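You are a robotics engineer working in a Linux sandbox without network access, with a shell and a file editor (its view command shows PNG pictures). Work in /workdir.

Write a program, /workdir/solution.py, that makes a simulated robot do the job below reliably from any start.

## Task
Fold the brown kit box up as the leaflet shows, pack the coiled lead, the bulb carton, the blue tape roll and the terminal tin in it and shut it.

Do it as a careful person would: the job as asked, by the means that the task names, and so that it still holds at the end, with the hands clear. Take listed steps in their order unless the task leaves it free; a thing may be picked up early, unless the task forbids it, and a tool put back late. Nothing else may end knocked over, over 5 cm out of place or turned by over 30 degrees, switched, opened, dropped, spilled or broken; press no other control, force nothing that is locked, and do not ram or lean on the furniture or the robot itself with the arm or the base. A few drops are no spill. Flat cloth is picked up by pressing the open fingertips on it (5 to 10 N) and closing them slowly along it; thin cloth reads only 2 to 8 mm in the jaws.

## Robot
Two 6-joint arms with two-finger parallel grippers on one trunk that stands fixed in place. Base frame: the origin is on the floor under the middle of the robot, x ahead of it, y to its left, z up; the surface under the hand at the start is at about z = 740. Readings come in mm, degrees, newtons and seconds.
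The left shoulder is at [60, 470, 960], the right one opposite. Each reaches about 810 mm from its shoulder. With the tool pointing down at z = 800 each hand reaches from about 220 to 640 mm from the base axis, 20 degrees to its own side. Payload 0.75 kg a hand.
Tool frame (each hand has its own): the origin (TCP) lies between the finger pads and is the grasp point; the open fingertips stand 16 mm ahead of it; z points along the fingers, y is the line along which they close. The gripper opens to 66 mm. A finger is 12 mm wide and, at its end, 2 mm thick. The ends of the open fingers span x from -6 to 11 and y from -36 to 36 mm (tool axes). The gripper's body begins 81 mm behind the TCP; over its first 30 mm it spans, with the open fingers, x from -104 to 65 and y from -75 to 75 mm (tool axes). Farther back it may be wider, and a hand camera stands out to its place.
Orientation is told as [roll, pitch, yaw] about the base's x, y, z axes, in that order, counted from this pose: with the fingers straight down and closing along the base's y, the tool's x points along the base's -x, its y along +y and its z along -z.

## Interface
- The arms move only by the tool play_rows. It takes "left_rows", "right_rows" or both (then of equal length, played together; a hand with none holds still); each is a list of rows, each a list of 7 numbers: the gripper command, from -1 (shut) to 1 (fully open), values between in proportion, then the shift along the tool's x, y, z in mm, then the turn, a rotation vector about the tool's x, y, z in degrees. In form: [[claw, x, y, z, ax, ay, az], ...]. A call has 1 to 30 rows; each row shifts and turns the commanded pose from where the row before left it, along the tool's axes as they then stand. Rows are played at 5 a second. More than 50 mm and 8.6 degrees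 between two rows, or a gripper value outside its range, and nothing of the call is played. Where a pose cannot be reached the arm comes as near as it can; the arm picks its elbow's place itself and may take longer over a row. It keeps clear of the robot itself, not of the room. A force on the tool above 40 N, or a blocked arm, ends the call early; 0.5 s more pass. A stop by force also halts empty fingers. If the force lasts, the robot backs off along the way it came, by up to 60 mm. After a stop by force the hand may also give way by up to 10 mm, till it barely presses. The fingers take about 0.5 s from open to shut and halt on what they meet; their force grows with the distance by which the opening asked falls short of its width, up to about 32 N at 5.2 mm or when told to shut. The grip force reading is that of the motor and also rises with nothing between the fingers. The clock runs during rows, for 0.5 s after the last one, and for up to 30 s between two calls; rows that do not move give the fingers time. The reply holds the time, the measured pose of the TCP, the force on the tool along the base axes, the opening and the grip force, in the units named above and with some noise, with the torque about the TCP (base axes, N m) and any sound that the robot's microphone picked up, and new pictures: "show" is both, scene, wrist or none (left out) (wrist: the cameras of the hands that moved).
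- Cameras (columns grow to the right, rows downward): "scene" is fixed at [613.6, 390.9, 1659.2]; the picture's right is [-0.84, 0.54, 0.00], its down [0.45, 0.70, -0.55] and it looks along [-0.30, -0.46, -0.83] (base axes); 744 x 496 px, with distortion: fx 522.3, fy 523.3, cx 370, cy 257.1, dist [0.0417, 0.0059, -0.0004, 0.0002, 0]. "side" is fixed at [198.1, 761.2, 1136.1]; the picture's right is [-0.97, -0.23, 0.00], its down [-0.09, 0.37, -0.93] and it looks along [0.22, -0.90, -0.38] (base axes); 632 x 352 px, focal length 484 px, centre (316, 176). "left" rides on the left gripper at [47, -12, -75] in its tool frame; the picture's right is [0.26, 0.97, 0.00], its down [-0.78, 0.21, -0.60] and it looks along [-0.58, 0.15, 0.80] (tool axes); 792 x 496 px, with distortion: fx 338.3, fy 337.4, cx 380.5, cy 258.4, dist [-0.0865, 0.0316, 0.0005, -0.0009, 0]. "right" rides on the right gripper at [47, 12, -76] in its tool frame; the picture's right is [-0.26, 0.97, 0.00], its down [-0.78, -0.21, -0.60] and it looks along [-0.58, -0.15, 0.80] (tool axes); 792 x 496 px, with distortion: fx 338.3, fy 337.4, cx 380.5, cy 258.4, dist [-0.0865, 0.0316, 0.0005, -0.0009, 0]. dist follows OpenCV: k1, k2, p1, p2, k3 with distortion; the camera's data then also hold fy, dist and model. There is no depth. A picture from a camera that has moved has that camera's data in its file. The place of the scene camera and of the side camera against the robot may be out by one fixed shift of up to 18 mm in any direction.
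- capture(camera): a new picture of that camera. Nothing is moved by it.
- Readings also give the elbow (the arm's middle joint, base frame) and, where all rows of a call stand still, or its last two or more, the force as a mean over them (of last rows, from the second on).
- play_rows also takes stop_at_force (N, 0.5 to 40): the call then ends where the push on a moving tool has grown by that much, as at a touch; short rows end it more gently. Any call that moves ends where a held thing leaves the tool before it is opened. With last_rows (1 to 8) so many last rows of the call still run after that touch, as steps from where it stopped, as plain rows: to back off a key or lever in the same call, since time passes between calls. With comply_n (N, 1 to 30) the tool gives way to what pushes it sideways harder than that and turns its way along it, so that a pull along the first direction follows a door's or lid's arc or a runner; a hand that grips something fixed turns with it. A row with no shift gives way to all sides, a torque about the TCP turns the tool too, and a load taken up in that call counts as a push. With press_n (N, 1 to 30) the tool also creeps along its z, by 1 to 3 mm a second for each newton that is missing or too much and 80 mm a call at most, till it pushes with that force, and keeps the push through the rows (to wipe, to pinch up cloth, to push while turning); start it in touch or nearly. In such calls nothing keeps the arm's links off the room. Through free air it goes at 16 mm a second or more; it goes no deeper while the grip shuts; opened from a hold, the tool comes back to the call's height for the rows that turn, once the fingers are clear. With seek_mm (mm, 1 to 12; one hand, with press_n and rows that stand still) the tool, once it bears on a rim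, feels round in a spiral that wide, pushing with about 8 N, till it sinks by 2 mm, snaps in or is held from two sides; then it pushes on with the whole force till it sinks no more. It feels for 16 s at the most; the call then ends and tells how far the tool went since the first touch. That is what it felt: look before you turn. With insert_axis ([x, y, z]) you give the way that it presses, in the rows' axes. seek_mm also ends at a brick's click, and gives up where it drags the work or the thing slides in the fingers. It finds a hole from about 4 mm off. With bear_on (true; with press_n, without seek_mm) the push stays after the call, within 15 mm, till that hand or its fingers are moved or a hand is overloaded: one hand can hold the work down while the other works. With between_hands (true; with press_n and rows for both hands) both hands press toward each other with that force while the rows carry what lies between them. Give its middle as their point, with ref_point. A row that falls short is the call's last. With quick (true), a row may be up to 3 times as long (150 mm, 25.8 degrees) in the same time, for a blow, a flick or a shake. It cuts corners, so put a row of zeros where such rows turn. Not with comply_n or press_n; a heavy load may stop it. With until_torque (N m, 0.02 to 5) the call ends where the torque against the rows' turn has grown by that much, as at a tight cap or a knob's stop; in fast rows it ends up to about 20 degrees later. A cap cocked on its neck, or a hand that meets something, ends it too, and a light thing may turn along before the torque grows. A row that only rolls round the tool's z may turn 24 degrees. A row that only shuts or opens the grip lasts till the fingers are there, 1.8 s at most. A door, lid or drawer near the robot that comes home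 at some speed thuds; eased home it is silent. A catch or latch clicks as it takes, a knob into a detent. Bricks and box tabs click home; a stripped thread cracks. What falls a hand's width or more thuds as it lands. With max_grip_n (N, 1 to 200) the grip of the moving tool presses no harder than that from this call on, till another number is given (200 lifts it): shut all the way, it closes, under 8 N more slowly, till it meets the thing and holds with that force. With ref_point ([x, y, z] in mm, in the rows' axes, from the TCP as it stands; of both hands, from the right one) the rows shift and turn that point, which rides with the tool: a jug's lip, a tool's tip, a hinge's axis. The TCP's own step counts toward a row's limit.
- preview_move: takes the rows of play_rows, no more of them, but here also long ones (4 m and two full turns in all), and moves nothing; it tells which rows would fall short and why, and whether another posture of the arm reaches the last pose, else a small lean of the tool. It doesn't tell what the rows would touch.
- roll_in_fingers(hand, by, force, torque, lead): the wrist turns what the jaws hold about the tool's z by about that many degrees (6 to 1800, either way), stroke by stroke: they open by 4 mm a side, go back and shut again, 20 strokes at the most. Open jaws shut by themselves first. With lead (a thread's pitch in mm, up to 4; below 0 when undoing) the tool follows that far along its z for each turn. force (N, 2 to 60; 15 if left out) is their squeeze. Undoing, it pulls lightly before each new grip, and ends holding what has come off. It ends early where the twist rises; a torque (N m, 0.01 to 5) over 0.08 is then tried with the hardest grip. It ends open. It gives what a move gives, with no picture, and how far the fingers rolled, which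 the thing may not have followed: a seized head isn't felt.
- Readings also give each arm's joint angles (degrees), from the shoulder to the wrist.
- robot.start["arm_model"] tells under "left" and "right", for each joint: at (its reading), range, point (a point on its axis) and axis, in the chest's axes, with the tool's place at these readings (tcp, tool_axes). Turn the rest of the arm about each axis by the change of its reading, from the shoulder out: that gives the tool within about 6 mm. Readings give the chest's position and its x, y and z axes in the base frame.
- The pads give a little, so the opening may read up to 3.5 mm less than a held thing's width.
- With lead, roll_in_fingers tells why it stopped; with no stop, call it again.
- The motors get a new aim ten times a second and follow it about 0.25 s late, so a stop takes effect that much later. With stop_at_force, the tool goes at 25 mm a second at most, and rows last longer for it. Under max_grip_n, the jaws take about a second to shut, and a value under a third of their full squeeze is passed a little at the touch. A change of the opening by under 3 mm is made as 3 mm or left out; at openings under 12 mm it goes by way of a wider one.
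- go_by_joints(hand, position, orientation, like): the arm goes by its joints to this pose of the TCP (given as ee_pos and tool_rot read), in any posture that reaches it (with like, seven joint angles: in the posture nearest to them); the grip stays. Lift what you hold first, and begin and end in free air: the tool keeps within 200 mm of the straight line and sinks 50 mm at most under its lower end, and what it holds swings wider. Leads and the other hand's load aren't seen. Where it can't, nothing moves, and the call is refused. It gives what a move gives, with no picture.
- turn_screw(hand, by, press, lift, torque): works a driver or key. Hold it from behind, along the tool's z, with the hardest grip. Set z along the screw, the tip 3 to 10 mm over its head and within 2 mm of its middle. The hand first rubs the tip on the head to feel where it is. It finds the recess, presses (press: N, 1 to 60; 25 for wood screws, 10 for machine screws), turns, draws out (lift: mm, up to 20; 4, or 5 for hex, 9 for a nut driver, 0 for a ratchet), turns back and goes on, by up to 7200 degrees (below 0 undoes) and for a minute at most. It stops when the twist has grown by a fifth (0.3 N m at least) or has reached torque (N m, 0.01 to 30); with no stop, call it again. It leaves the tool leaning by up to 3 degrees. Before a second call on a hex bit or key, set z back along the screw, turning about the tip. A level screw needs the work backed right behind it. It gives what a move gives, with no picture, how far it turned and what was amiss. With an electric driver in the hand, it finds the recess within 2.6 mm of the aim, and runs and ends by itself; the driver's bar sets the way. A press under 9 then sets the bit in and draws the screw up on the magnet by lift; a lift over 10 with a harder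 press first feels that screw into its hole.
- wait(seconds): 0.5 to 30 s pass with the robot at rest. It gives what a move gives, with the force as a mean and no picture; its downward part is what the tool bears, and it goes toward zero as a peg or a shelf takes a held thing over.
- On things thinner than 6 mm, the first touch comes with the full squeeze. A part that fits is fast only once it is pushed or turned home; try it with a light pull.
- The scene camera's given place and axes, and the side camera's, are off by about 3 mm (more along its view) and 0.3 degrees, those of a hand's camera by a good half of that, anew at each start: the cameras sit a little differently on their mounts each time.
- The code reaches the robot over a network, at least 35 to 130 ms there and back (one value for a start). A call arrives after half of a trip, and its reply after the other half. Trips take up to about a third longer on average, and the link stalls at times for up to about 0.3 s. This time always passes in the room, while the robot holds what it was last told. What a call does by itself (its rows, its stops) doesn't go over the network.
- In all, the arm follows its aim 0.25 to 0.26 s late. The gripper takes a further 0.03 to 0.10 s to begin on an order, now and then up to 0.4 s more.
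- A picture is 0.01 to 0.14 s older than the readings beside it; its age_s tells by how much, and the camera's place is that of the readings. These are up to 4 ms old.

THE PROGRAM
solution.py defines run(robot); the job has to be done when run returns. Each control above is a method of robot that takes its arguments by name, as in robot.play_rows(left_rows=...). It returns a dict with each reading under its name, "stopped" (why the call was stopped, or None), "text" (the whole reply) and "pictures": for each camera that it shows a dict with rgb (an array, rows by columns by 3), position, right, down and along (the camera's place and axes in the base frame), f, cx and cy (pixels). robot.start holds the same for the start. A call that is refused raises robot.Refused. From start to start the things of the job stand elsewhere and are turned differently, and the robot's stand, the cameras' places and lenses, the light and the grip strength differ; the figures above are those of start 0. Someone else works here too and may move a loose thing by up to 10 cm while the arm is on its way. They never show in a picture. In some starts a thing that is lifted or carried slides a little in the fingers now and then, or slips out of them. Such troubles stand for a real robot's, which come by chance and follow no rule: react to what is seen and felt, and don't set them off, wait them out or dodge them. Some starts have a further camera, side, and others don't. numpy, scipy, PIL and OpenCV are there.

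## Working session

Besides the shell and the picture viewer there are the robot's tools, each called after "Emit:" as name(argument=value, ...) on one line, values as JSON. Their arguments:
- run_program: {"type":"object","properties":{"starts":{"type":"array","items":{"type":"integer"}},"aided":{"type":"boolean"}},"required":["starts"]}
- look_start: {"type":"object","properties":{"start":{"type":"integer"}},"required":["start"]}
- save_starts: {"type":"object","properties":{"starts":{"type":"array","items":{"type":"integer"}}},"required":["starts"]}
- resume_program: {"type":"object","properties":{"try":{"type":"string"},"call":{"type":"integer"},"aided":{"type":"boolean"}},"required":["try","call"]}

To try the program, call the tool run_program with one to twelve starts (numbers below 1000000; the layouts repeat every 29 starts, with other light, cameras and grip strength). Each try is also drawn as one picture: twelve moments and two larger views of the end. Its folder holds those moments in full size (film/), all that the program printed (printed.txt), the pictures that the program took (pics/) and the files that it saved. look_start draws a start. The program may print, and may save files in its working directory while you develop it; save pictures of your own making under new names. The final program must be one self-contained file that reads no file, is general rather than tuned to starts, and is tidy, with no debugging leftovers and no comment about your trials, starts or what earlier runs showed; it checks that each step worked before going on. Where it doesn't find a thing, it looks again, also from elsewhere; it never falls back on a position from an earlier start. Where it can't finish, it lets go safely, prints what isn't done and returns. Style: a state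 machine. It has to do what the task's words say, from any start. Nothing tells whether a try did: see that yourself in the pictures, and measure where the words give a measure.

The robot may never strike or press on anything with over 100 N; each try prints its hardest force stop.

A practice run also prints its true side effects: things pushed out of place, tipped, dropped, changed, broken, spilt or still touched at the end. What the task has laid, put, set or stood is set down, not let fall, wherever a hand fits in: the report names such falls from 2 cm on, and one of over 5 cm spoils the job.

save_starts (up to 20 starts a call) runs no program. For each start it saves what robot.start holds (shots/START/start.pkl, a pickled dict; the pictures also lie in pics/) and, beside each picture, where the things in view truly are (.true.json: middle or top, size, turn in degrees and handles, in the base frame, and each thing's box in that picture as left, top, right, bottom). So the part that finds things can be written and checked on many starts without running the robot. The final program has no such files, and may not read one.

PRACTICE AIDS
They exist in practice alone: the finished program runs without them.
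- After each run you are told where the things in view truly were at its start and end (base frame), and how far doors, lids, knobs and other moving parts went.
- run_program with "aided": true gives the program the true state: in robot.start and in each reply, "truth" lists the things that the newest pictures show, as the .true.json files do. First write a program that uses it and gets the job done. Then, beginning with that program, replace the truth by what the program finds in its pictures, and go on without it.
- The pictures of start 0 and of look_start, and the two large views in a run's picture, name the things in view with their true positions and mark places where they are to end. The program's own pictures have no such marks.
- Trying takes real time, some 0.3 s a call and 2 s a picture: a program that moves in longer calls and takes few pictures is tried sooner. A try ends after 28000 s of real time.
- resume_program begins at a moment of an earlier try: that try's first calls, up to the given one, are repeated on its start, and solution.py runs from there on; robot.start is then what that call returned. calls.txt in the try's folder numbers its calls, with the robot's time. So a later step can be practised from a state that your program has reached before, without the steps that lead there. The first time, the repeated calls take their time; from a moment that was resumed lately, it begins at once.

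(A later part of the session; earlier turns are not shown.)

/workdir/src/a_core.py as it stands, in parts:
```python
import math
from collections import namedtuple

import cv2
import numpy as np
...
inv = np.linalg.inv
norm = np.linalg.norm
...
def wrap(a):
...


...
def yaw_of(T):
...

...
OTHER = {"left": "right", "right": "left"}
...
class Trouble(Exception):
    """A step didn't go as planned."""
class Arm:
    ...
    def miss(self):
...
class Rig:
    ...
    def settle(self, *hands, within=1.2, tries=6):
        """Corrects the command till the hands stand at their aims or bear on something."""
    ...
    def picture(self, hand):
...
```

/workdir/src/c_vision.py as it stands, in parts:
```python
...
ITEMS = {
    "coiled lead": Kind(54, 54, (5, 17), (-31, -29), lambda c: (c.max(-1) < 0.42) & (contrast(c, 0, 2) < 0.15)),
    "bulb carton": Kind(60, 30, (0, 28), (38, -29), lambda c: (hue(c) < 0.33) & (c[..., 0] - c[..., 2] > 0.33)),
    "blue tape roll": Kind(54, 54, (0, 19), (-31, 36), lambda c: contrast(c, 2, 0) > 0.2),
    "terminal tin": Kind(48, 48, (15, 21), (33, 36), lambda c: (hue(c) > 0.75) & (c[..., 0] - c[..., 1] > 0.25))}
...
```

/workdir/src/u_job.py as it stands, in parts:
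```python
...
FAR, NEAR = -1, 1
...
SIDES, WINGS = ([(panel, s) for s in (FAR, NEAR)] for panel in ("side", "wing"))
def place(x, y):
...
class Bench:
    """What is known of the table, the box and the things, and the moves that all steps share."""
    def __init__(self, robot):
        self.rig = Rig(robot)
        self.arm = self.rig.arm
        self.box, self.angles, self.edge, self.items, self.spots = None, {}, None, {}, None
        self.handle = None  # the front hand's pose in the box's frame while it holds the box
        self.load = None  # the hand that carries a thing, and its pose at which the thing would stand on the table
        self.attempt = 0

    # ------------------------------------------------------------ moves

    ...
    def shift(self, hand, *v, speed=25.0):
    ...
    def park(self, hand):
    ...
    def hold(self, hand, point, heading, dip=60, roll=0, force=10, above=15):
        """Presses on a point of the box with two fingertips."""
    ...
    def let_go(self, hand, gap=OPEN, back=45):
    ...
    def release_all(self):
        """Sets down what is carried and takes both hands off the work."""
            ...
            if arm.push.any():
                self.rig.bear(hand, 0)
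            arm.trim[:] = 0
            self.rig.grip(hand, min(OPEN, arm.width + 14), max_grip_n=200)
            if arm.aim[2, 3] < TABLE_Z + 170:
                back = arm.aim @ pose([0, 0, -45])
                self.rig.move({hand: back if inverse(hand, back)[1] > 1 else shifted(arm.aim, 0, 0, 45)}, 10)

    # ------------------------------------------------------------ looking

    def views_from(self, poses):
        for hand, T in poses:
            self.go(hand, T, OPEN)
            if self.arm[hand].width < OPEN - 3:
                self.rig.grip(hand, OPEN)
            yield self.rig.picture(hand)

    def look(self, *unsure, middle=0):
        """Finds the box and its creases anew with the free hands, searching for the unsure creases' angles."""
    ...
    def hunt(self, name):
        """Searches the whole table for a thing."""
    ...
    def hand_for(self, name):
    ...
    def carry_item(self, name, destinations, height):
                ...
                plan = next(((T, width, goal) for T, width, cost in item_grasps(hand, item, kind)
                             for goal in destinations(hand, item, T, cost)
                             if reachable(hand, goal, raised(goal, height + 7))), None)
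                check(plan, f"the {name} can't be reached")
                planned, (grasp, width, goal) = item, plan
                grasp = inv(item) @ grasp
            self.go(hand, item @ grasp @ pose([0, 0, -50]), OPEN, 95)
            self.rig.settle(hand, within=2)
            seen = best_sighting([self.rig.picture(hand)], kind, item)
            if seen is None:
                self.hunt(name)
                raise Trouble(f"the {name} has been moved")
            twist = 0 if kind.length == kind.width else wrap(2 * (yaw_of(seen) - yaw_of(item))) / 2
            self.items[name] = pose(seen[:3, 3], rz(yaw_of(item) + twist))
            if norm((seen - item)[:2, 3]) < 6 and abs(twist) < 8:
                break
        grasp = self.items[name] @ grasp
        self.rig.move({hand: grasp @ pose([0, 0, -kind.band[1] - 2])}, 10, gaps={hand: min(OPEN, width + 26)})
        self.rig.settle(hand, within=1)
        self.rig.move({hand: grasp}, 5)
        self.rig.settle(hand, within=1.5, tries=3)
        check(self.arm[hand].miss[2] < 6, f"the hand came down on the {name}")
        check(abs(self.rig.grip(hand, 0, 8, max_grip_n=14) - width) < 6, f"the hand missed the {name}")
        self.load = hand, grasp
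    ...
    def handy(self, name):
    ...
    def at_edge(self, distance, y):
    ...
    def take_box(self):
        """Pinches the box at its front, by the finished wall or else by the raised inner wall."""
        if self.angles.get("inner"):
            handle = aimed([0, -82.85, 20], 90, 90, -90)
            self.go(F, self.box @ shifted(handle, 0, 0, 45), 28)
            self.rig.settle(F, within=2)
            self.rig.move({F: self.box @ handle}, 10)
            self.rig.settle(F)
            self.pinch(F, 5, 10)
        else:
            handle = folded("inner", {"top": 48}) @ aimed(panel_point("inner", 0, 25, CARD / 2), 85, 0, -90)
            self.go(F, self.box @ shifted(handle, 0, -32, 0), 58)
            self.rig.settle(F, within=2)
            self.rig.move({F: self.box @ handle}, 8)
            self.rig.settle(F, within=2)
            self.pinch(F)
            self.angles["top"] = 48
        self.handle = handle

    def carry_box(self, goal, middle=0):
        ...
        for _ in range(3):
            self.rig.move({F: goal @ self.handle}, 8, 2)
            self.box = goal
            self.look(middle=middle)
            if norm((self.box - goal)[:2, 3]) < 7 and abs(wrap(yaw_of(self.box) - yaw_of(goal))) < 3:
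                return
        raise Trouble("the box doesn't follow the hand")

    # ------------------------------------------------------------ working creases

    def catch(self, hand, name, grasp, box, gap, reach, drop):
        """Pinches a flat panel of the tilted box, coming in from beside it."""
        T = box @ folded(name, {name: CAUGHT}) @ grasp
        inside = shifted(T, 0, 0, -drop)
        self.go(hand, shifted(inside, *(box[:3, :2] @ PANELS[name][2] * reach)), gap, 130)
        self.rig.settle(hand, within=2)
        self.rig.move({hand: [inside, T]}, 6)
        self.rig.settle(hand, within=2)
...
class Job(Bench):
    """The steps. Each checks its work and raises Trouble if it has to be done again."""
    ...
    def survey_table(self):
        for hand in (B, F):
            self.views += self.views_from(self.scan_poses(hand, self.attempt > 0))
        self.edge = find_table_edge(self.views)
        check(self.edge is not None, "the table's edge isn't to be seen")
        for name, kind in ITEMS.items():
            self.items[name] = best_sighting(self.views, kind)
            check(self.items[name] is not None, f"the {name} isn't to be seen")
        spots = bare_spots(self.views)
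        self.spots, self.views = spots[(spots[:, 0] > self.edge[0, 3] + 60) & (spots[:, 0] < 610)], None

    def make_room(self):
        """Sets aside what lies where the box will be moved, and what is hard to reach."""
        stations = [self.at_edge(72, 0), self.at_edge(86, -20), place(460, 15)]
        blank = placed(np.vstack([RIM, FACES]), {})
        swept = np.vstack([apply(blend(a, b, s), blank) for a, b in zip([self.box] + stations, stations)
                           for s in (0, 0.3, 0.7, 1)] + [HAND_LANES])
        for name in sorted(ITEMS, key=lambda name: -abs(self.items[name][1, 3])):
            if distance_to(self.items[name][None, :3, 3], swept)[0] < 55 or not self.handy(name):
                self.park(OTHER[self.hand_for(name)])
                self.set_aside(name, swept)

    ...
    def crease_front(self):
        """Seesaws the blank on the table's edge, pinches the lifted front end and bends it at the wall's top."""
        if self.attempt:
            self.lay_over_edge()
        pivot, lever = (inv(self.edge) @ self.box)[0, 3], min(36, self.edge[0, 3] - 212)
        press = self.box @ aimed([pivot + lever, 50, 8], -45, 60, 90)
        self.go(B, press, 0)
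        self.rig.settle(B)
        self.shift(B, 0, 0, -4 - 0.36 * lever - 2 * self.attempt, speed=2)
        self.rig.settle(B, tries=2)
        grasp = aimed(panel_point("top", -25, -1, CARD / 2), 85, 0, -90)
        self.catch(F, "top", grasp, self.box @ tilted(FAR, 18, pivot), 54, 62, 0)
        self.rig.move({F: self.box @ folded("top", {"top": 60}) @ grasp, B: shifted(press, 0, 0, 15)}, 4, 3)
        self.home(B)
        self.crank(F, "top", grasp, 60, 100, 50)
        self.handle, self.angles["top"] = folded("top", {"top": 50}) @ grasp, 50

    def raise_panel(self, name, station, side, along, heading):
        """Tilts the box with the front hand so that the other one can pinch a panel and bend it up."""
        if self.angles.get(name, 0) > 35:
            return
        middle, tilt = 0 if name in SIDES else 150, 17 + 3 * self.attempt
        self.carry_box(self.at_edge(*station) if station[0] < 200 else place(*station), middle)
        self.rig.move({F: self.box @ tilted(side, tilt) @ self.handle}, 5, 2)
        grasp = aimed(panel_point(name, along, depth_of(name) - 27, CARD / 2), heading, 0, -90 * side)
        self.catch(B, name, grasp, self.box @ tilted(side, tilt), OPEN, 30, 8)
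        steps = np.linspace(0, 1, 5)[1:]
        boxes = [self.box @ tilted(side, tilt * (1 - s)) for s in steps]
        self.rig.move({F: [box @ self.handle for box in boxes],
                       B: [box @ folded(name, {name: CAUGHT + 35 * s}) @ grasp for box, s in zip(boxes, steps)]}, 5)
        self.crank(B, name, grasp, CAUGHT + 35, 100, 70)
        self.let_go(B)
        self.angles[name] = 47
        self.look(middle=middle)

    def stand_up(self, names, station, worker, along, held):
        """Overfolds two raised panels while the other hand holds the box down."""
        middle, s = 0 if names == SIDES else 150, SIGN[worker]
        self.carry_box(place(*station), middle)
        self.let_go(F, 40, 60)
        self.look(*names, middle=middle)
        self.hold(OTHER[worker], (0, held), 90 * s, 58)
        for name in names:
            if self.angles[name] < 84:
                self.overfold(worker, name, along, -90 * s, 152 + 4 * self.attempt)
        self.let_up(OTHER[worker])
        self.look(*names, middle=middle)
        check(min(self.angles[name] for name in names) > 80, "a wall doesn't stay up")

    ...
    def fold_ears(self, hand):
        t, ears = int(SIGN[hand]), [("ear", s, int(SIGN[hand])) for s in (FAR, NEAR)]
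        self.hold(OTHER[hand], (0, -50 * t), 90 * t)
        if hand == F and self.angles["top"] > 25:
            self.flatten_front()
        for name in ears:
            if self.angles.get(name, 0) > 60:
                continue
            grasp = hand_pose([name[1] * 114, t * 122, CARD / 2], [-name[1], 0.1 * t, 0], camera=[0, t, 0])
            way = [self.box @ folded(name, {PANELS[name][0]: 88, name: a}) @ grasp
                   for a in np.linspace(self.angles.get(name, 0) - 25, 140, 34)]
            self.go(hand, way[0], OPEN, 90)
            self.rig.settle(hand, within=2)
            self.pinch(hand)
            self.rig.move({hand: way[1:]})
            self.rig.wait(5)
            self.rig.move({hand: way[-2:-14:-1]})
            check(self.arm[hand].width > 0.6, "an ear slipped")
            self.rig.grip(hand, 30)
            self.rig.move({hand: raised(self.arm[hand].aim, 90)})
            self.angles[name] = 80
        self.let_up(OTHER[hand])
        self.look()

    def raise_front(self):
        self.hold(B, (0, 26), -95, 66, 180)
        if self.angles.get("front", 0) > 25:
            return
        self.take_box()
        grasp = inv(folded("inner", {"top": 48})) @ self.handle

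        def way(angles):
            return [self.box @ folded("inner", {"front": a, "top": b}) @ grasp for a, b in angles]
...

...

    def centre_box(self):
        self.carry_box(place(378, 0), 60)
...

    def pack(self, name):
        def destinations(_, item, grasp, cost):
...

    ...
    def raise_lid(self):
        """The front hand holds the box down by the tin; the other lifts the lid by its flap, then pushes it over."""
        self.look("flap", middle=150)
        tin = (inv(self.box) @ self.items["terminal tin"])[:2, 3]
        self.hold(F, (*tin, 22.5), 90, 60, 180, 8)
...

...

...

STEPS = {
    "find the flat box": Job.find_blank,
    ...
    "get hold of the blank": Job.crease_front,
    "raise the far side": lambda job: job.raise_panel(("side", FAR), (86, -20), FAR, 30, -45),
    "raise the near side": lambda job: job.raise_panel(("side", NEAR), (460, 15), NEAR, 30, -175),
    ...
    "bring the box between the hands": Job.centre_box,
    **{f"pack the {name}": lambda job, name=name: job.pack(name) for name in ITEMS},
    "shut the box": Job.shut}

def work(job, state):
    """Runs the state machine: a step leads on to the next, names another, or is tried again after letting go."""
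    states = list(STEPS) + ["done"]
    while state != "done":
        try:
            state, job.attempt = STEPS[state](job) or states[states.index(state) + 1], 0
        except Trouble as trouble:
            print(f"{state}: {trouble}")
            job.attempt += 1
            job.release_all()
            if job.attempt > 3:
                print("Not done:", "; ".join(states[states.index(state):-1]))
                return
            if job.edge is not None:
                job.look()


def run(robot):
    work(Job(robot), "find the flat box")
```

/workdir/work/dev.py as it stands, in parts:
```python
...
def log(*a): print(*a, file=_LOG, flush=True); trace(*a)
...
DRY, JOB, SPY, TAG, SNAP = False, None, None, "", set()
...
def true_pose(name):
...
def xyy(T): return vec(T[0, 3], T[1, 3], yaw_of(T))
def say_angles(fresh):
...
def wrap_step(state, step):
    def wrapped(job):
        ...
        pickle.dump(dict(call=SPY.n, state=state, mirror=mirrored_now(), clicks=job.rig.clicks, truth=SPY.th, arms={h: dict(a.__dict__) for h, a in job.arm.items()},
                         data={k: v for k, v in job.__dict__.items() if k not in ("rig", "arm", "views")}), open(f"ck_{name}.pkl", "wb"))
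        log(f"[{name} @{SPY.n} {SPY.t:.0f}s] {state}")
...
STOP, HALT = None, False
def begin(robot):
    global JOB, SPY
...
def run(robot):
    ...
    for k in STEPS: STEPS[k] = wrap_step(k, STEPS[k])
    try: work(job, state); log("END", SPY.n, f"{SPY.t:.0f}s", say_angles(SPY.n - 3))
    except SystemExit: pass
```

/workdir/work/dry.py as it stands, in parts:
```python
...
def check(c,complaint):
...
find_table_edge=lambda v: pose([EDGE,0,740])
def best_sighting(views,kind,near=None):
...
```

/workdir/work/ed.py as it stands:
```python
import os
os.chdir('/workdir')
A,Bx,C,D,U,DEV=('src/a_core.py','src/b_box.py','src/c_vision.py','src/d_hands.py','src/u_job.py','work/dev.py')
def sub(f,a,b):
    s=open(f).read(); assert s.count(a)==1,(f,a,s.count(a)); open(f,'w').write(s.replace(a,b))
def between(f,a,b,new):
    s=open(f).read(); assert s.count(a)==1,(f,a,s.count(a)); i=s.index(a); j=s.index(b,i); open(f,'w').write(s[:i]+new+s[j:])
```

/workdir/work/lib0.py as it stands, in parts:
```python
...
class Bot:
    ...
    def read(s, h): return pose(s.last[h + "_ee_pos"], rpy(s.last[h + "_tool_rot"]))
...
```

```bash
cd /workdir; python3 - <<'E'
exec(open('/workdir/work/ed.py').read())
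sub(U,'''        self.attempt = 0

''','''        self.views = []  # the first pictures, kept till the table is surveyed
        self.unsure = ()  # the creases that the present step is working
        self.attempt = 0

''')
sub(U,'''            seen = best_sighting([self.rig.picture(hand)], kind, item)
            if seen is None:
                self.hunt(name)
                raise Trouble(f"the {name} has been moved")
''','''            seen = best_sighting([self.rig.picture(hand)], kind, item)
            if seen is None:
                self.shift(hand, 0, 0, 130)
                seen = best_sighting([self.rig.picture(hand)], kind)
            if seen is None:
                self.hunt(name)
                raise Trouble(f"the {name} has been moved")
''')
sub(U,'''        if self.angles.get("inner"):
''','''        if self.angles.get("front", 0) > 80:
''')
sub(U,'''    # ------------------------------------------------------------ working creases
''','''    def leave_box(self, goal, *unsure, middle=0):
        """Sees to it that the box stands about there with the hands off it."""
        if norm((self.box - goal)[:2, 3]) > 25 or abs(wrap(yaw_of(self.box) - yaw_of(goal))) > 6:
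            self.carry_box(goal, middle)
        if self.handle is not None:
            self.let_go(F, 36, 60)
            self.look(*unsure, middle=middle)

    # ------------------------------------------------------------ working creases
''')
sub(U,'''        self.carry_box(place(*station), middle)
        self.let_go(F, 40, 60)
        self.look(*names, middle=middle)
        self.hold(OTHER''','''        self.unsure = names
        self.leave_box(place(*station), *names, middle=middle)
        self.hold(OTHER''')
sub(U,'''    def raise_panel(self, name, station, side, along, heading):''','''    def raise_panel(self, name, station, along, heading):''')
sub(U,'''        middle, tilt = 0 if name in SIDES else 150, 17 + 3 * self.attempt
        self.carry_box(self.at_edge(*station) if station[0] < 200 else place(*station), middle)
''','''        middle, tilt = 0 if name in SIDES else 150, 17 + 3 * self.attempt
        side, self.unsure = FAR if name == "flap" else name[1], [name]
        self.carry_box(station, middle)
''')
between(U,'''    "raise the far side"''','''    **{f"pack''','''    "raise the far side": lambda job: job.raise_panel(("side", FAR), job.at_edge(86, -20), 30, -45),
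    "raise the near side": lambda job: job.raise_panel(("side", NEAR), place(460, 15), 30, -175),
    "stand the sides up": lambda job: job.stand_up(SIDES, place(380, 0), F, -45, 50),
    "fold the front ears in": lambda job: job.fold_ears(F),
    "fold the back ears in": lambda job: job.fold_ears(B),
    "roll the front wall in": Job.roll_in,
    "latch the front wall": Job.latch,
    "raise the far wing": lambda job: job.raise_panel(("wing", FAR), job.at_edge(90, 80), 225, -45),
    "raise the near wing": lambda job: job.raise_panel(("wing", NEAR), place(460, 120), 225, -175),
    "raise the flap": lambda job: job.raise_panel("flap", place(380, 60), -20, -70),
    "stand the wings up": lambda job: job.stand_up(WINGS, place(380, 60), B, 250, 160),
''')
sub(U,'self.leave_box(place(*station), *names','self.leave_box(station, *names')
between(U,'''    def centre_box(self):''','''    def pack(''','')
sub(U,'''        self.park(OTHER[self.hand_for(name)])
        if not self.handy(name):''','''        self.leave_box(place(378, 0), middle=60)
        self.park(OTHER[self.hand_for(name)])
        if not self.handy(name):''')
sub(U,'''        self.hold(OTHER[hand], (0, -50 * t), 90 * t)
''','''        self.leave_box(place(385, 0))
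        self.hold(OTHER[hand], (0, -50 * t), 90 * t)
''')
sub(U,'''        self.hold(B, (0, 26), -95, 66, 180)
        if self.angles.get("front", 0) > 25:
            return
''','''        raised_before = self.angles.get("front", 0) > 25
        if not raised_before:
            self.leave_box(place(385, 0))
        self.hold(B, (0, 26), -95, 66, 180)
        self.unsure = "front", "top", "inner"
        if raised_before:
            return
''')
sub(U,'''        self.rig.settle(B, tries=2)
        grasp''','''        self.rig.settle(B, tries=2)
        check(self.arm[B].miss[2] < 3, "the blank doesn't tip")
        grasp''')
sub(U,'''        self.look("flap", middle=150)
''','''        self.leave_box(place(378, 0), middle=60)
        self.look("flap", middle=150)
        self.unsure = "back", "lid", "flap"
''')
between(U,'def work(job, state):','def run(','''def work(job, state):
    """Runs the state machine: a step leads on to the next, names another, or is tried again after a new look."""
    states = list(STEPS) + ["done"]
    while state != "done" and job.attempt < ATTEMPTS:
        try:
            if job.attempt:
                job.recover()
            state, job.attempt, job.unsure = STEPS[state](job) or states[states.index(state) + 1], 0, ()
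        except job.faults as trouble:
            print(f"{state}: {trouble}")
            job.attempt += 1
    if state != "done":
        with suppress(*job.faults):
            job.release_all()
        print("Not done:", "; ".join(states[states.index(state):-1]))


''')
sub(U,'''STEPS = {''','''ATTEMPTS = 5
STEPS = {''')
sub(U,'''        self.arm = self.rig.arm
''','''        self.arm, self.faults = self.rig.arm, (Trouble, robot.Refused)
''')
sub(U,'''    # ------------------------------------------------------------ looking
''','''    def recover(self):
        self.release_all()
        if self.edge is not None:
            self.look(*self.unsure, middle=60)

    # ------------------------------------------------------------ looking
''')
sub(A,'from collections import namedtuple\n','from collections import namedtuple\nfrom contextlib import suppress\n')
sub(U,'''        self.edge = find_table_edge(self.views)
        check(self.edge is not None, "the table's edge isn't to be seen")
''','''        edge = find_table_edge(self.views)
        check(edge is not None, "the table's edge isn't to be seen")
''')
sub(U,'''        self.spots, self.views = spots[(spots[:, 0] > self.edge[0, 3] + 60) & (spots[:, 0] < 610)], None''','''        self.edge, self.spots, self.views = edge, spots[(spots[:, 0] > edge[0, 3] + 60) & (spots[:, 0] < 610)], []''')
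sub(DEV,'''def begin(robot):''','''def _rec(self, _r=Bench.recover):
    try: _r(self)
    except Trouble as e: log("   TROUBLE in recover", SPY.n, e); raise
Bench.recover = _rec
def _survey(self, _s=Job.survey_table):
    _s(self); log("   edge", xyy(self.edge), *[f"{n.split()[-1]} {(xyy(T) - xyy(true_pose(n)))[:2]}" for n, T in self.items.items() if true_pose(n) is not None], len(self.spots))
STEPS["survey the table"] = _survey
def begin(robot):''')
sub(DEV,'k not in ("rig", "arm", "views")','k not in ("rig", "arm", "views", "faults")')
sub(DEV,'''say_angles(SPY.n - 3))''','''say_angles(SPY.n - 3), *[f"{n.split()[-1]} {xyy(inv(true_pose('brown kit box')) @ true_pose(n))[:2]}" for n in ITEMS if true_pose(n) is not None])''')
E
CLEAR=0 python3 work/dry.py 5; python3 work/build.py 'pass'
```

```text
start 5
END 355 987s  lead [ 140.  -228.6] carton [-108.  -287.9] roll [-187.9 -178.3] tin [ 77.3 442.4]
```

Emit:
run_program(starts=[0,3,19,8], aided=true)

```text
start 0: the program ran to its end; ended at 1244 s after 622 calls; force stops 0; side effects: none; picture: runs/050_start0/film.png
truly, at the start (base frame, mm): brown kit box middle [415.0, -107.0, 741.0], turned 154.0 degrees; coiled lead middle [426.0, 164.0, 750.0], turned -48.0 degrees; brown kit box inside top [415.0, -108.0, 742.0], turned 154.0 degrees; bulb carton middle [393.0, 294.0, 754.0], turned -151.0 degrees; blue tape roll middle [531.0, 172.0, 749.0], turned 97.0 degrees; terminal tin middle [427.0, -489.0, 750.0], turned -125.0 degrees; brown kit box right front ear middle [363.0, 43.0, 741.0], turned to -0.0 degrees (shut 90.0, open 0.0); brown kit box back wall middle [367.0, -208.0, 741.0], turned to -0.0 degrees (shut 90.0, open 0.0); brown kit box right back ear middle [266.0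, -159.0, 741.0], turned to 0.0 degrees (shut 90.0, open 0.0); brown kit box lid middle [320.0, -305.0, 741.0], turned to -0.0 degrees (shut 90.0, open 0.0); brown kit box left back ear middle [468.0, -256.0, 741.0], turned to 0.0 degrees (shut 90.0, open 0.0); brown kit box right side middle [314.0, -58.0, 741.0], turned to 0.0 degrees (shut 90.0, open 0.0); brown kit box wall top middle [476.0, 20.0, 741.0], turned to -0.0 degrees (shut 90.0, open 0.0); brown kit box inner wall middle [489.0, 46.0, 741.0], turned to -0.0 degrees (shut 90.0, open 0.0); brown kit box front wall middle [464.0, -6.0, 741.0], turned to -0.0 degrees (shut 90.0, open 0.0); brown kit box right lid wing middle [226.0, -263.0, 741.0], turned to 0.0 degrees (shut 90.0, open 0.0)
truly, at the end (base frame, mm): brown kit box middle [372.0, 14.0, 741.0], turned -179.0 degrees; coiled lead middle [403.0, 42.0, 753.0], turned -97.0 degrees; brown kit box inside top [372.0, 12.0, 742.0], turned -179.0 degrees; bulb carton middle [333.0, 42.0, 756.0], turned 91.0 degrees; blue tape roll middle [404.0, -26.0, 752.0], turned -142.0 degrees; terminal tin middle [340.0, -27.0, 753.0], turned 149.0 degrees; brown kit box wall top middle [371.0, 97.0, 794.0], turned to 80.4 degrees (shut 90.0, open 0.0); brown kit box lid flap middle [371.0, 89.0, 775.0], turned to 88.4 degrees (shut 90.0, open 0.0); brown kit box front wall middle [371.0, 99.0, 768.0], turned to 89.5 degrees (shut 90.0, open 0.0); brown kit box right front ear middle [314.0, 96.0, 768.0], turned to 89.6 degrees (shut 90.0, open 0.0); brown kit box inner wall middle [371.0, 93.0, 769.0], turned to 98.8 degrees (shut 90.0, open 0.0); brown kit box left front ear middle [428.0, 97.0, 768.0], turned to 89.6 degrees (shut 90.0, open 0.0); brown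 kit box lid middle [372.0, 7.0, 795.0], turned to 91.3 degrees (shut 90.0, open 0.0); brown kit box back wall middle [373.0, -73.0, 768.0], turned to 87.6 degrees (shut 90.0, open 0.0); brown kit box right back ear middle [315.0, -70.0, 768.0], turned to 89.5 degrees (shut 90.0, open 0.0); brown kit box right lid wing middle [290.0, 10.0, 775.0], turned to 89.9 degrees (shut 90.0, open 0.0)
truly, parts that move: brown kit box right front ear turns from 90 (shut) to 0 (open) degrees: -0 at the start, -33.4 to 140.7 on the way, 89.6 at the end; brown kit box back wall turns from 90 (shut) to 0 (open) degrees: -0 at the start, -1.1 to 90.5 on the way, 87.6 at the end; brown kit box right back ear turns from 90 (shut) to 0 (open) degrees: 0 at the start, -33.3 to 140.3 on the way, 89.5 at the end; brown kit box lid turns from 90 (shut) to 0 (open) degrees: -0 at the start, -0.4 to 91.3 on the way, 91.3 at the end; brown kit box left back ear turns from 90 (shut) to 0 (open) degrees: 0 at the start, -55.7 to 141 on the way, 89.5 at the end; brown kit box right side turns from 90 (shut) to 0 (open) degrees: 0 at the start, -5.3 to 149.4 on the way, 89.2 at the end; brown kit box wall top turns from 90 (shut) to 0 (open) degrees: -0 at the start, -0.1 to 99.2 on the way, 80.4 at the end; brown kit box inner wall turns from 90 (shut) to 0 (open) degrees: -0 at the start, -3.9 to 105.7 on the way, 98.8 at the end
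shut the box: the box isn't to be seen
shut the box: the box isn't to be seen
shut the box: the box isn't to be seen
shut the box: the box isn't to be seen
shut the box: the box isn't to be seen
Not done: shut the box

start 3: the program ran to its end; ended at 1017 s after 521 calls; force stops 4, the hardest at 40 N; side effects: none; picture: runs/050_start3/film.png
truly, at the start (base frame, mm): brown kit box middle [457.0, -152.0, 741.0], turned 161.0 degrees; coiled lead middle [378.0, 222.0, 750.0], turned 139.0 degrees; brown kit box inside top [456.0, -154.0, 742.0], turned 161.0 degrees; bulb carton middle [564.0, 108.0, 754.0], turned 42.0 degrees; blue tape roll middle [567.0, 266.0, 749.0], turned 17.0 degrees; terminal tin middle [412.0, -578.0, 750.0], turned 66.0 degrees; brown kit box back wall middle [421.0, -258.0, 741.0], turned to -0.0 degrees (shut 90.0, open 0.0); brown kit box lid middle [386.0, -360.0, 741.0], turned to 0.0 degrees (shut 90.0, open 0.0); brown kit box left lid wing middle [482.0, -397.0, 741.0], turned to 0.0 degrees (shut 90.0, open 0.0); brown kit box left back ear middle [527.0, -294.0, 741.0], turned to 0.0 degrees (shut 90.0, open 0.0); brown kit box right lid wing middle [287.0, -330.0, 741.0], turned to 0.0 degrees (shut 90.0, open 0.0); brown kit box right back ear middle [314.0, -221.0, 741.0], turned to 0.0 degrees (shut 90.0, open 0.0); brown kit box lid flap middle [352.0, -457.0, 741.0], turned to 0.0 degrees (shut 90.0, open 0.0); brown kit box right front ear middle [387.0, -10.0, 741.0], turned to -0.0 degrees (shut 90.0, open 0.0); brown kit box left side middle [563.0, -189.0, 741.0], turned to -0.0 degrees (shut 90.0, open 0.0); brown kit box right side middle [350.0, -116.0, 741.0], turned to -0.0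 degrees (shut 90.0, open 0.0)
truly, at the end (base frame, mm): brown kit box middle [383.0, 59.0, 741.0], turned -177.0 degrees; coiled lead middle [458.0, 340.0, 750.0], turned 158.0 degrees; brown kit box inside top [383.0, 58.0, 742.0], turned -177.0 degrees; bulb carton middle [497.0, 420.0, 754.0], turned 69.0 degrees; blue tape roll middle [556.0, 351.0, 749.0], turned 28.0 degrees; terminal tin middle [412.0, -578.0, 750.0], turned 66.0 degrees; brown kit box left back ear middle [445.0, -27.0, 767.0], turned to 77.9 degrees (shut 90.0, open 0.0); brown kit box back wall middle [388.0, -53.0, 741.0], turned to -0.0 degrees (shut 90.0, open 0.0); brown kit box right back ear middle [329.0, -30.0, 767.0], turned to 82.0 degrees (shut 90.0, open 0.0); brown kit box lid flap middle [397.0, -262.0, 747.0], turned to 16.4 degrees (shut 90.0, open 0.0); brown kit box lid middle [393.0, -160.0, 741.0], turned to 0.0 degrees (shut 90.0, open 0.0); brown kit box left lid wing middle [492.0, -159.0, 752.0], turned to 32.8 degrees (shut 90.0, open 0.0); brown kit box right lid wing middle [312.0, -167.0, 762.0], turned to 93.3 degrees (shut 90.0, open 0.0); brown kit box left side middle [469.0, 63.0, 768.0], turned to 89.9 degrees (shut 90.0, open 0.0); brown kit box right side middle [297.0, 55.0, 768.0], turned to 89.8 degrees (shut 90.0, open 0.0); brown kit box wall top middle [379.0, 142.0, 794.0], turned to 83.7 degrees (shut 90.0, open 0.0)
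truly, parts that move: brown kit box back wall turns from 90 (shut) to 0 (open) degrees: -0 at the start, -0.2 to 4.8 on the way, -0 at the end; brown kit box lid turns from 90 (shut) to 0 (open) degrees: 0 at the start, -1 to 1.9 on the way, 0 at the end; brown kit box left lid wing turns from 90 (shut) to 0 (open) degrees: 0 at the start, 0 to 69.7 on the way, 32.8 at the end; brown kit box left back ear turns from 90 (shut) to 0 (open) degrees: 0 at the start, -68 to 140.6 on the way, 77.9 at the end; brown kit box right lid wing turns from 90 (shut) to 0 (open) degrees: 0 at the start, 0 to 156.5 on the way, 93.3 at the end; brown kit box right back ear turns from 90 (shut) to 0 (open) degrees: 0 at the start, -50.7 to 142.1 on the way, 82 at the end; brown kit box lid flap turns from 90 (shut) to 0 (open) degrees: 0 at the start, 0 to 68.8 on the way, 16.4 at the end; brown kit box right front ear turns from 90 (shut) to 0 (open) degrees: -0 at the start, -50.8 to 139.9 on the way, 89.6 at the end
make room: stopped in row 5 (left hand): the held thing left the tool; the commanded pose is now the measured one
stand the wings up: a wall doesn't stay up
stand the wings up: stopped in row 6 (right hand): the force on the tool passed its limit at 40 N (the readings are from after the stop); the commanded pose is now the measured one
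stand the wings up: stopped in row 6 (right hand): the force on the tool passed its limit at 40 N (the readings are from after the stop); the commanded pose is now the measured one
stand the wings up: stopped in row 20 (left hand): the force on the tool passed its limit at 40 N (the readings are from after the stop) (hand on the other arm); the commanded pose is now the measured one
stand the wings up: stopped in row 4 (right hand): the force on the tool passed its limit at 40 N (the readings are from after the stop); the commanded pose is now the measured one
Not done: stand the wings up; pack the coiled lead; pack the bulb carton; pack the blue tape roll; pack the terminal tin; shut the box

start 19: the program ran to its end; ended at 223 s after 127 calls; force stops 0; side effects: none; picture: runs/050_start19/film.png
truly, at the start (base frame, mm): brown kit box middle [397.0, -224.0, 741.0], turned -20.0 degrees; coiled lead middle [504.0, 192.0, 750.0], turned -33.0 degrees; brown kit box inside top [398.0, -223.0, 742.0], turned -20.0 degrees; bulb carton middle [616.0, 38.0, 754.0], turned -150.0 degrees; blue tape roll middle [507.0, 364.0, 749.0], turned 113.0 degrees; terminal tin middle [316.0, -484.0, 750.0], turned 153.0 degrees; folded blue t-shirt middle [473.0, 738.0, 769.0], turned -89.0 degrees; folded blue t-shirt middle [480.0, 741.0, 749.0], turned -91.0 degrees; brown kit box left side middle [291.0, -186.0, 741.0], turned to -0.0 degrees (shut 90.0, open 0.0); brown kit box left back ear middle [330.0, -81.0, 741.0], turned to 0.0 degrees (shut 90.0, open 0.0); brown kit box back wall middle [436.0, -119.0, 741.0], turned to -0.0 degrees (shut 90.0, open 0.0); brown kit box left front ear middle [253.0, -291.0, 741.0], turned to -0.0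 degrees (shut 90.0, open 0.0); brown kit box front wall middle [359.0, -330.0, 741.0], turned to -0.0 degrees (shut 90.0, open 0.0); brown kit box wall top middle [349.0, -357.0, 741.0], turned to -0.0 degrees (shut 90.0, open 0.0); brown kit box left lid wing middle [377.0, 20.0, 741.0], turned to 0.0 degrees (shut 90.0, open 0.0); brown kit box right side middle [503.0, -263.0, 741.0], turned to -0.0 degrees (shut 90.0, open 0.0)
truly, at the end (base frame, mm): brown kit box middle [397.0, -224.0, 741.0], turned -20.0 degrees; coiled lead middle [430.0, 484.0, 750.0], turned 2.0 degrees; brown kit box inside top [398.0, -223.0, 742.0], turned -20.0 degrees; bulb carton middle [616.0, 38.0, 754.0], turned -150.0 degrees; blue tape roll middle [513.0, 445.0, 749.0], turned 124.0 degrees; terminal tin middle [316.0, -484.0, 750.0], turned 153.0 degrees; brown kit box left lid wing middle [377.0, 20.0, 741.0], turned to 0.0 degrees (shut 90.0, open 0.0); brown kit box lid middle [472.0, -18.0, 741.0], turned to 0.0 degrees (shut 90.0, open 0.0); brown kit box left back ear middle [330.0, -81.0, 741.0], turned to 0.0 degrees (shut 90.0, open 0.0); brown kit box back wall middle [436.0, -119.0, 741.0], turned to -0.0 degrees (shut 90.0, open 0.0); brown kit box lid flap middle [508.0, 79.0, 741.0], turned to 0.0 degrees (shut 90.0, open 0.0); brown kit box inner wall middle [339.0, -384.0, 741.0], turned to -0.0 degrees (shut 90.0, open 0.0); brown kit box wall top middle [349.0, -357.0, 741.0], turned to -0.0 degrees (shut 90.0, open 0.0); brown kit box front wall middle [359.0, -330.0, 741.0], turned to -0.0 degrees (shut 90.0, open 0.0); brown kit box left front ear middle [253.0, -291.0, 741.0], turned to -0.0 degrees (shut 90.0, open 0.0); brown kit box right front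 ear middle [464.0, -368.0, 741.0], turned to -0.0 degrees (shut 90.0, open 0.0)
truly, parts that move: brown kit box left side turns from 90 (shut) to 0 (open) degrees: -0 at the start, -0 to -0 on the way, -0 at the end; brown kit box left back ear turns from 90 (shut) to 0 (open) degrees: 0 at the start, 0 to 0 on the way, 0 at the end; brown kit box back wall turns from 90 (shut) to 0 (open) degrees: -0 at the start, -0 to -0 on the way, -0 at the end; brown kit box left front ear turns from 90 (shut) to 0 (open) degrees: -0 at the start, -0 to -0 on the way, -0 at the end; brown kit box front wall turns from 90 (shut) to 0 (open) degrees: -0 at the start, -0 to -0 on the way, -0 at the end; brown kit box wall top turns from 90 (shut) to 0 (open) degrees: -0 at the start, -0 to -0 on the way, -0 at the end; brown kit box left lid wing turns from 90 (shut) to 0 (open) degrees: 0 at the start, 0 to 0 on the way, 0 at the end; brown kit box right side turns from 90 (shut) to 0 (open) degrees: -0 at the start, -0 to -0 on the way, -0 at the end
make room: the bulb carton can't be reached
make room: the bulb carton can't be reached
make room: the bulb carton can't be reached
make room: the bulb carton can't be reached
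make room: the bulb carton can't be reached
Not done: make room; lay the blank over the table's edge; get hold of the blank; raise the far side; raise the near side; stand the sides up; fold the front ears in; fold the back ears in; roll the front wall in; latch the front wall; raise the far wing; raise the near wing; raise the flap; stand the wings up; pack the coiled lead; pack the bulb carton; pack the blue tape roll; pack the terminal tin; shut the box

start 8: the program ran to its end; ended at 1264 s after 640 calls; force stops 0; side effects: none; picture: runs/050_start8/film.png
truly, at the start (base frame, mm): brown kit box middle [402.0, -36.0, 741.0], turned 166.0 degrees; coiled lead middle [288.0, 217.0, 750.0], turned 61.0 degrees; brown kit box inside top [402.0, -37.0, 742.0], turned 166.0 degrees; bulb carton middle [420.0, 303.0, 754.0], turned 98.0 degrees; blue tape roll middle [636.0, 148.0, 749.0], turned 147.0 degrees; terminal tin middle [367.0, -503.0, 750.0], turned -155.0 degrees; brown kit box back wall middle [374.0, -144.0, 741.0], turned to -0.0 degrees (shut 90.0, open 0.0); brown kit box right back ear middle [266.0, -116.0, 741.0], turned to 0.0 degrees (shut 90.0, open 0.0); brown kit box right side middle [293.0, -8.0, 741.0], turned to 0.0 degrees (shut 90.0, open 0.0); brown kit box lid middle [348.0, -248.0, 741.0], turned to 0.0 degrees (shut 90.0, open 0.0); brown kit box right lid wing middle [247.0, -226.0, 741.0], turned to 0.0 degrees (shut 90.0, open 0.0); brown kit box left back ear middle [483.0, -172.0, 741.0], turned to 0.0 degrees (shut 90.0, open 0.0); brown kit box left lid wing middle [446.0, -278.0, 741.0], turned to 0.0 degrees (shut 90.0, open 0.0); brown kit box left side middle [512.0, -64.0, 741.0],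 turned to -0.0 degrees (shut 90.0, open 0.0); brown kit box front wall middle [430.0, 73.0, 741.0], turned to -0.0 degrees (shut 90.0, open 0.0); brown kit box lid flap middle [322.0, -348.0, 741.0], turned to 0.0 degrees (shut 90.0, open 0.0)
truly, at the end (base frame, mm): brown kit box middle [368.0, 20.0, 741.0], turned -179.0 degrees; coiled lead middle [401.0, 46.0, 753.0], turned 18.0 degrees; brown kit box inside top [368.0, 18.0, 742.0], turned -179.0 degrees; bulb carton middle [332.0, 46.0, 756.0], turned 91.0 degrees; blue tape roll middle [399.0, -15.0, 752.0], turned -94.0 degrees; terminal tin middle [336.0, -20.0, 753.0], turned 122.0 degrees; brown kit box lid flap middle [367.0, 73.0, 899.0], turned to 39.8 degrees (shut 90.0, open 0.0); brown kit box wall top middle [367.0, 103.0, 794.0], turned to 83.9 degrees (shut 90.0, open 0.0); brown kit box front wall middle [367.0, 106.0, 768.0], turned to 89.5 degrees (shut 90.0, open 0.0); brown kit box right front ear middle [309.0, 102.0, 768.0], turned to 89.6 degrees (shut 90.0, open 0.0); brown kit box inner wall middle [367.0, 100.0, 768.0], turned to 95.2 degrees (shut 90.0, open 0.0); brown kit box left front ear middle [424.0, 104.0, 768.0], turned to 89.6 degrees (shut 90.0, open 0.0); brown kit box lid middle [368.0, -11.0, 846.0], turned to 57.4 degrees (shut 90.0, open 0.0); brown kit box right lid wing middle [285.0, 4.0, 833.0], turned to 88.7 degrees (shut 90.0, open 0.0); brown kit box left lid wing middle [450.0, 7.0, 833.0], turned to 92.5 degrees (shut 90.0, open 0.0); brown kit box back wall middle [369.0, -69.0, 767.0], turned to 82.3 degrees (shut 90.0, open 0.0)
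truly, parts that move: brown kit box back wall turns from 90 (shut) to 0 (open) degrees: -0 at the start, -0.6 to 90.5 on the way, 82.3 at the end; brown kit box right back ear turns from 90 (shut) to 0 (open) degrees: 0 at the start, -30 to 140.2 on the way, 89.1 at the end; brown kit box right side turns from 90 (shut) to 0 (open) degrees: 0 at the start, -10.4 to 148.7 on the way, 89.1 at the end; brown kit box lid turns from 90 (shut) to 0 (open) degrees: 0 at the start, -0.4 to 88 on the way, 57.4 at the end; brown kit box right lid wing turns from 90 (shut) to 0 (open) degrees: 0 at the start, 0 to 149.3 on the way, 88.7 at the end; brown kit box left back ear turns from 90 (shut) to 0 (open) degrees: 0 at the start, -28.5 to 142.5 on the way, 89.1 at the end; brown kit box left lid wing turns from 90 (shut) to 0 (open) degrees: 0 at the start, 0 to 156.7 on the way, 92.5 at the end; brown kit box left side turns from 90 (shut) to 0 (open) degrees: -0 at the start, -0 to 148.4 on the way, 89.1 at the end
shut the box: the box isn't to be seen
shut the box: the box isn't to be seen
shut the box: the box isn't to be seen
shut the box: the box isn't to be seen
shut the box: the box isn't to be seen
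Not done: shut the box
```

```bash
cd /workdir; cat > work/sum.sh <<'E'
#!/bin/bash
# sum.sh N : compact summary of the last N runs
for d in $(ls -d /workdir/runs/* | tail -${1:-1}); do echo "== $d"; python3 - $d/dev.txt <<'P'
import sys,re
step=''
for l in open(sys.argv[1]):
    l=l.rstrip()
    if l.startswith('['): step=l.split(']')[0]+']'; continue
    if l.startswith('   look'):
        m=re.search(r'moved \[(.*?)\]',l); e=re.search(r'err \[(.*?)\]',l); t=re.findall(r"'(\d+)/([\d.]+)'",l)
        mv=[abs(float(x)) for x in m.group(1).split()]; er=[abs(float(x)) for x in e.group(1).split()] if e else [0,0,0]
        if len(t)==1 and max(er[:2])<9 and er[2]<1.6 and (max(mv[:2])<14 or step[1:3]=='04') and int(t[0][0])>70 and float(t[0][1])<0.045: continue
    if l.startswith('   item'):
        v=[[float(x) for x in g.split()] for g in re.findall(r'\[(.*?)\]',l)]
        if len(v)==4 and max(abs(a-b) for a,b in zip(v[0]+v[2],v[1]+v[3]))<10: continue
    if 'stops so far' in l: continue
    print(step,l.strip()[:210])
P
grep -v "^$" $d/printed.txt | tail -1 | cut -c1-150; done
E
chmod +x work/sum.sh; work/sum.sh 4
```

```text
== /workdir/runs/050_start0
[01 @4 9s] cal 6 [-2.4 -0.6  0. ] [ 1.4  1.  -0.8 -3.5 -0.8 -1. ] [-0.1 -0.3  0.3 -0.6 -0.6 -2.4]
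[02 @26 74s] edge [246.5   0.   -0.2] lead [ -2.3 -10. ] carton [ 4.8 -1.5] roll [ 3.5 -1.8] tin [-0.8 -0.8] 1091
[03 @34 95s] item coiled lead [423.7 154. ] true [426. 164.] -> [349.2 409.3] true [345. 411.]
[11 @266 561s] TEXT 293 heard: click, click
[21 @502 1005s] look 564: moved [ 0.  0. -0.] err [-6.1 13.3 -1. ] lid~92 ['277/0.140', '438/0.152', '416/0.154'] | Sf=89 Sn=89 EfF=90 EnF=90 EfB=90 EnB=90 front=90 top=80 inner=99 back=88 lid=91 flap=88 Wf=91 Wn=90
[21 @502 1005s] TROUBLE 564 the box isn't to be seen ['shut', '_look']
[21 @502 1005s] look 578: moved [ 0.  0. -0.] err [-6.1 13.3 -1. ] back~88 lid~92 flap~88 ['416/0.134', '483/0.144', '566/0.151'] | Sf=89? Sn=89 EfF=90 EnF=90 EfB=90 EnB=90 front=90 top=80 inner=99 back=88 lid=91 flap=88 Wf=91
[21 @502 1005s] TROUBLE in recover 578 the box isn't to be seen
[21 @502 1005s] look 592: moved [ 0.  0. -0.] err [-6.1 13.3 -1. ] back~88 lid~92 flap~88 ['408/0.136', '474/0.148', '437/0.152'] | Sf=89? Sn=89 EfF=90 EnF=90 EfB=90 EnB=90 front=90 top=80 inner=99 back=88 lid=91 flap=88 Wf=91
[21 @502 1005s] TROUBLE in recover 592 the box isn't to be seen
[21 @502 1005s] look 606: moved [ 0.  0. -0.] err [-6.1 13.3 -1. ] back~88 lid~92 flap~88 ['402/0.135', '480/0.144', '547/0.152'] | Sf=89? Sn=89 EfF=90 EnF=90 EfB=90 EnB=90 front=90 top=80 inner=99 back=88 lid=91 flap=88 Wf=91
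[21 @502 1005s] TROUBLE in recover 606 the box isn't to be seen
[21 @502 1005s] look 620: moved [ 0.  0. -0.] err [-6.1 13.3 -1. ] back~88 lid~92 flap~88 ['399/0.134', '482/0.140', '565/0.154'] | Sf=89? Sn=89 EfF=90 EnF=90 EfB=90 EnB=90 front=90 top=80 inner=99 back=88 lid=91 flap=88 Wf=91
[21 @502 1005s] TROUBLE in recover 620 the box isn't to be seen
[21 @502 1005s] END 622 1244s Sf=89? Sn=89? EfF=90 EnF=90 EfB=90? EnB=90 front=90 top=80 inner=99 back=88 lid=91 flap=88 Wf=91? Wn=90 lead [-31.5 -27.5] carton [ 38.5 -28.7] roll [-31.3  40.6] tin [32.7 40.4]
Not done: shut the box
== /workdir/runs/050_start19
[01 @8 18s] cal 6 [-3.3 -4.2  0.6] [-0.   0.1  0.3 -2.2 -0.2  3.5] [ 0.6  0.4 -0.2 -0.2 -2.9  2.2]
[02 @30 79s] edge [247.9   0.    0.6] lead [-1.7 11.6] carton [5.1 6.7] roll [9.1 5.5] tin [-1.8  2.5] 1195
[03 @38 100s] item coiled lead [ 502.3 -180.4] true [ 504. -192.] -> [ 440.4 -477.9] true [ 430. -484.]
[03 @38 100s] TROUBLE 96 the bulb carton can't be reached ['make_room', 'set_aside', '_carry', 'carry_item']
[03_1 @103 181s] TROUBLE 104 the bulb carton can't be reached ['make_room', 'set_aside', '_carry', 'carry_item']
[03_2 @110 193s] TROUBLE 111 the bulb carton can't be reached ['make_room', 'set_aside', '_carry', 'carry_item']
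[03_3 @117 205s] TROUBLE 118 the bulb carton can't be reached ['make_room', 'set_aside', '_carry', 'carry_item']
[03_4 @124 216s] TROUBLE 125 the bulb carton can't be reached ['make_room', 'set_aside', '_carry', 'carry_item']
[03_4 @124 216s] END 127 223s  lead [211.1 676.6] carton [-116.2  321.1] roll [119.8 668.3] tin [ -12.8 -272. ]
Not done: make room; lay the blank over the table's edge; get hold of the blank; raise the far side; raise the near side; stand the sides up; fold the
== /workdir/runs/050_start3
[01 @4 9s] cal 6 [-1.1 -0.3 -0. ] [ 0.6  0.3 -0.1 -1.9 -0.7 -0.3] [ 0.1 -0.1  0.1 -0.8 -1.  -0.9]
[02 @26 73s] edge [245.3   0.   -0.1] lead [1.5 3.4] carton [4.2 0.5] roll [ 1.7 -1.9] tin [0.4 1.6] 1038
[03 @34 94s] STOPPED 48 stopped in row 5 (left hand): the held thing left the tool; the commanded pose is now the measured one
[03 @34 94s] TROUBLE 48 stopped in row 5 (left hand): the held thing left the tool; the commanded pose is now the measured one ['make_room', 'set_aside', '_carry', 'carry_item', 'go', 'move', '_send']
[11 @326 624s] TEXT 353 heard: click, click
[16 @415 817s] TROUBLE 453 a wall doesn't stay up ['<lambda>', 'stand_up']
[16_1 @459 907s] STOPPED 471 stopped in row 6 (right hand): the force on the tool passed its limit at 40 N (the readings are from after the stop); the commanded pose is now the measured one
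[16_1 @459 907s] TROUBLE 471 stopped in row 6 (right hand): the force on the tool passed its limit at 40 N (the readings are from after the stop); the commanded pose is now the measured one ['<lambda>', 'stand_up', 'overfold', 
[16_2 @480 943s] STOPPED 491 stopped in row 6 (right hand): the force on the tool passed its limit at 40 N (the readings are from after the stop); the commanded pose is now the measured one
[16_2 @480 943s] TROUBLE 491 stopped in row 6 (right hand): the force on the tool passed its limit at 40 N (the readings are from after the stop); the commanded pose is now the measured one ['<lambda>', 'stand_up', 'overfold', 
[16_3 @500 978s] STOPPED 501 stopped in row 20 (left hand): the force on the tool passed its limit at 40 N (the readings are from after the stop) (hand on the other arm); the commanded pose is now the measured one
[16_3 @500 978s] TROUBLE 501 stopped in row 20 (left hand): the force on the tool passed its limit at 40 N (the readings are from after the stop) (hand on the other arm); the commanded pose is now the measured one ['<lambda>', 
[16_4 @508 993s] STOPPED 516 stopped in row 4 (right hand): the force on the tool passed its limit at 40 N (the readings are from after the stop); the commanded pose is now the measured one
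[16_4 @508 993s] TROUBLE 516 stopped in row 4 (right hand): the force on the tool passed its limit at 40 N (the readings are from after the stop); the commanded pose is now the measured one ['<lambda>', 'stand_up', 'overfold', 
[16_4 @508 993s] END 521 1017s Sf=90 Sn=90 EfF=90? EnF=90? EfB=78 EnB=82 front=90? top=84 inner=95 flap=16 Wf=33 Wn=93 lead [ -89.6 -276.7] carton [-132.7 -354.5] roll [-188.  -282.5] tin [  4.4 637.6]
Not done: stand the wings up; pack the coiled lead; pack the bulb carton; pack the blue tape roll; pack the terminal tin; shut the box
== /workdir/runs/050_start8
[01 @4 9s] cal 6 [-5.3  3.6 -1. ] [-0.   0.5 -0.4  2.  -1.8  0.3] [ 0.1 -0.  -0.3 -1.9  0.2  1.4]
[02 @27 74s] edge [247.8   0.   -0.5] lead [ 5.9 -3.3] carton [ 8.1 -5.1] roll [ 4.9 -8.1] tin [-1.3 -2.9] 1326
[11 @288 584s] TEXT 316 heard: click, click
[21 @515 1023s] look 582: moved [ 0. -0.  0.] err [-12.8  16.3  -0.4] lid~92 ['219/0.072', '428/0.090', '489/0.109'] | Sf=89 Sn=89 EfF=90 EnF=90 EfB=89 EnB=89 front=90 top=84 inner=95 back=82 lid=57 flap=40 Wf=92 Wn=89
[21 @515 1023s] TROUBLE 582 the box isn't to be seen ['shut', '_look']
[21 @515 1023s] look 596: moved [ 0. -0.  0.] err [-12.8  16.3  -0.4] back~88 lid~92 flap~88 ['361/0.074', '357/0.120', '417/0.132'] | Sf=89? Sn=89 EfF=90 EnF=90 EfB=89 EnB=89 front=90 top=84 inner=95 back=82 lid=57 flap=40 Wf
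[21 @515 1023s] TROUBLE in recover 596 the box isn't to be seen
[21 @515 1023s] look 610: moved [ 0. -0.  0.] err [-12.8  16.3  -0.4] back~88 lid~92 flap~88 ['363/0.076', '332/0.120', '424/0.132'] | Sf=89? Sn=89 EfF=90 EnF=90 EfB=89 EnB=89 front=90 top=84 inner=95 back=82 lid=57 flap=40 Wf
[21 @515 1023s] TROUBLE in recover 610 the box isn't to be seen
[21 @515 1023s] look 624: moved [ 0. -0.  0.] err [-12.8  16.3  -0.4] back~88 lid~92 flap~88 ['342/0.076', '334/0.119', '439/0.133'] | Sf=89? Sn=89 EfF=90 EnF=90 EfB=89 EnB=89 front=90 top=84 inner=95 back=82 lid=57 flap=40 Wf
[21 @515 1023s] TROUBLE in recover 624 the box isn't to be seen
[21 @515 1023s] look 638: moved [ 0. -0.  0.] err [-12.8  16.3  -0.4] back~88 lid~92 flap~88 ['368/0.075', '318/0.120', '427/0.129'] | Sf=89? Sn=89 EfF=90 EnF=90 EfB=89 EnB=89 front=90 top=84 inner=95 back=82 lid=57 flap=40 Wf
[21 @515 1023s] TROUBLE in recover 638 the box isn't to be seen
[21 @515 1023s] END 640 1264s Sf=89? Sn=89? EfF=90 EnF=90 EfB=89? EnB=89? front=90 top=84 inner=95 back=82 lid=57 flap=40 Wf=92 Wn=89 lead [-33.4 -25.4] carton [ 35.5 -26.6] roll [-30.4  35.5] tin [32.7 39.4]
Not done: shut the box
```

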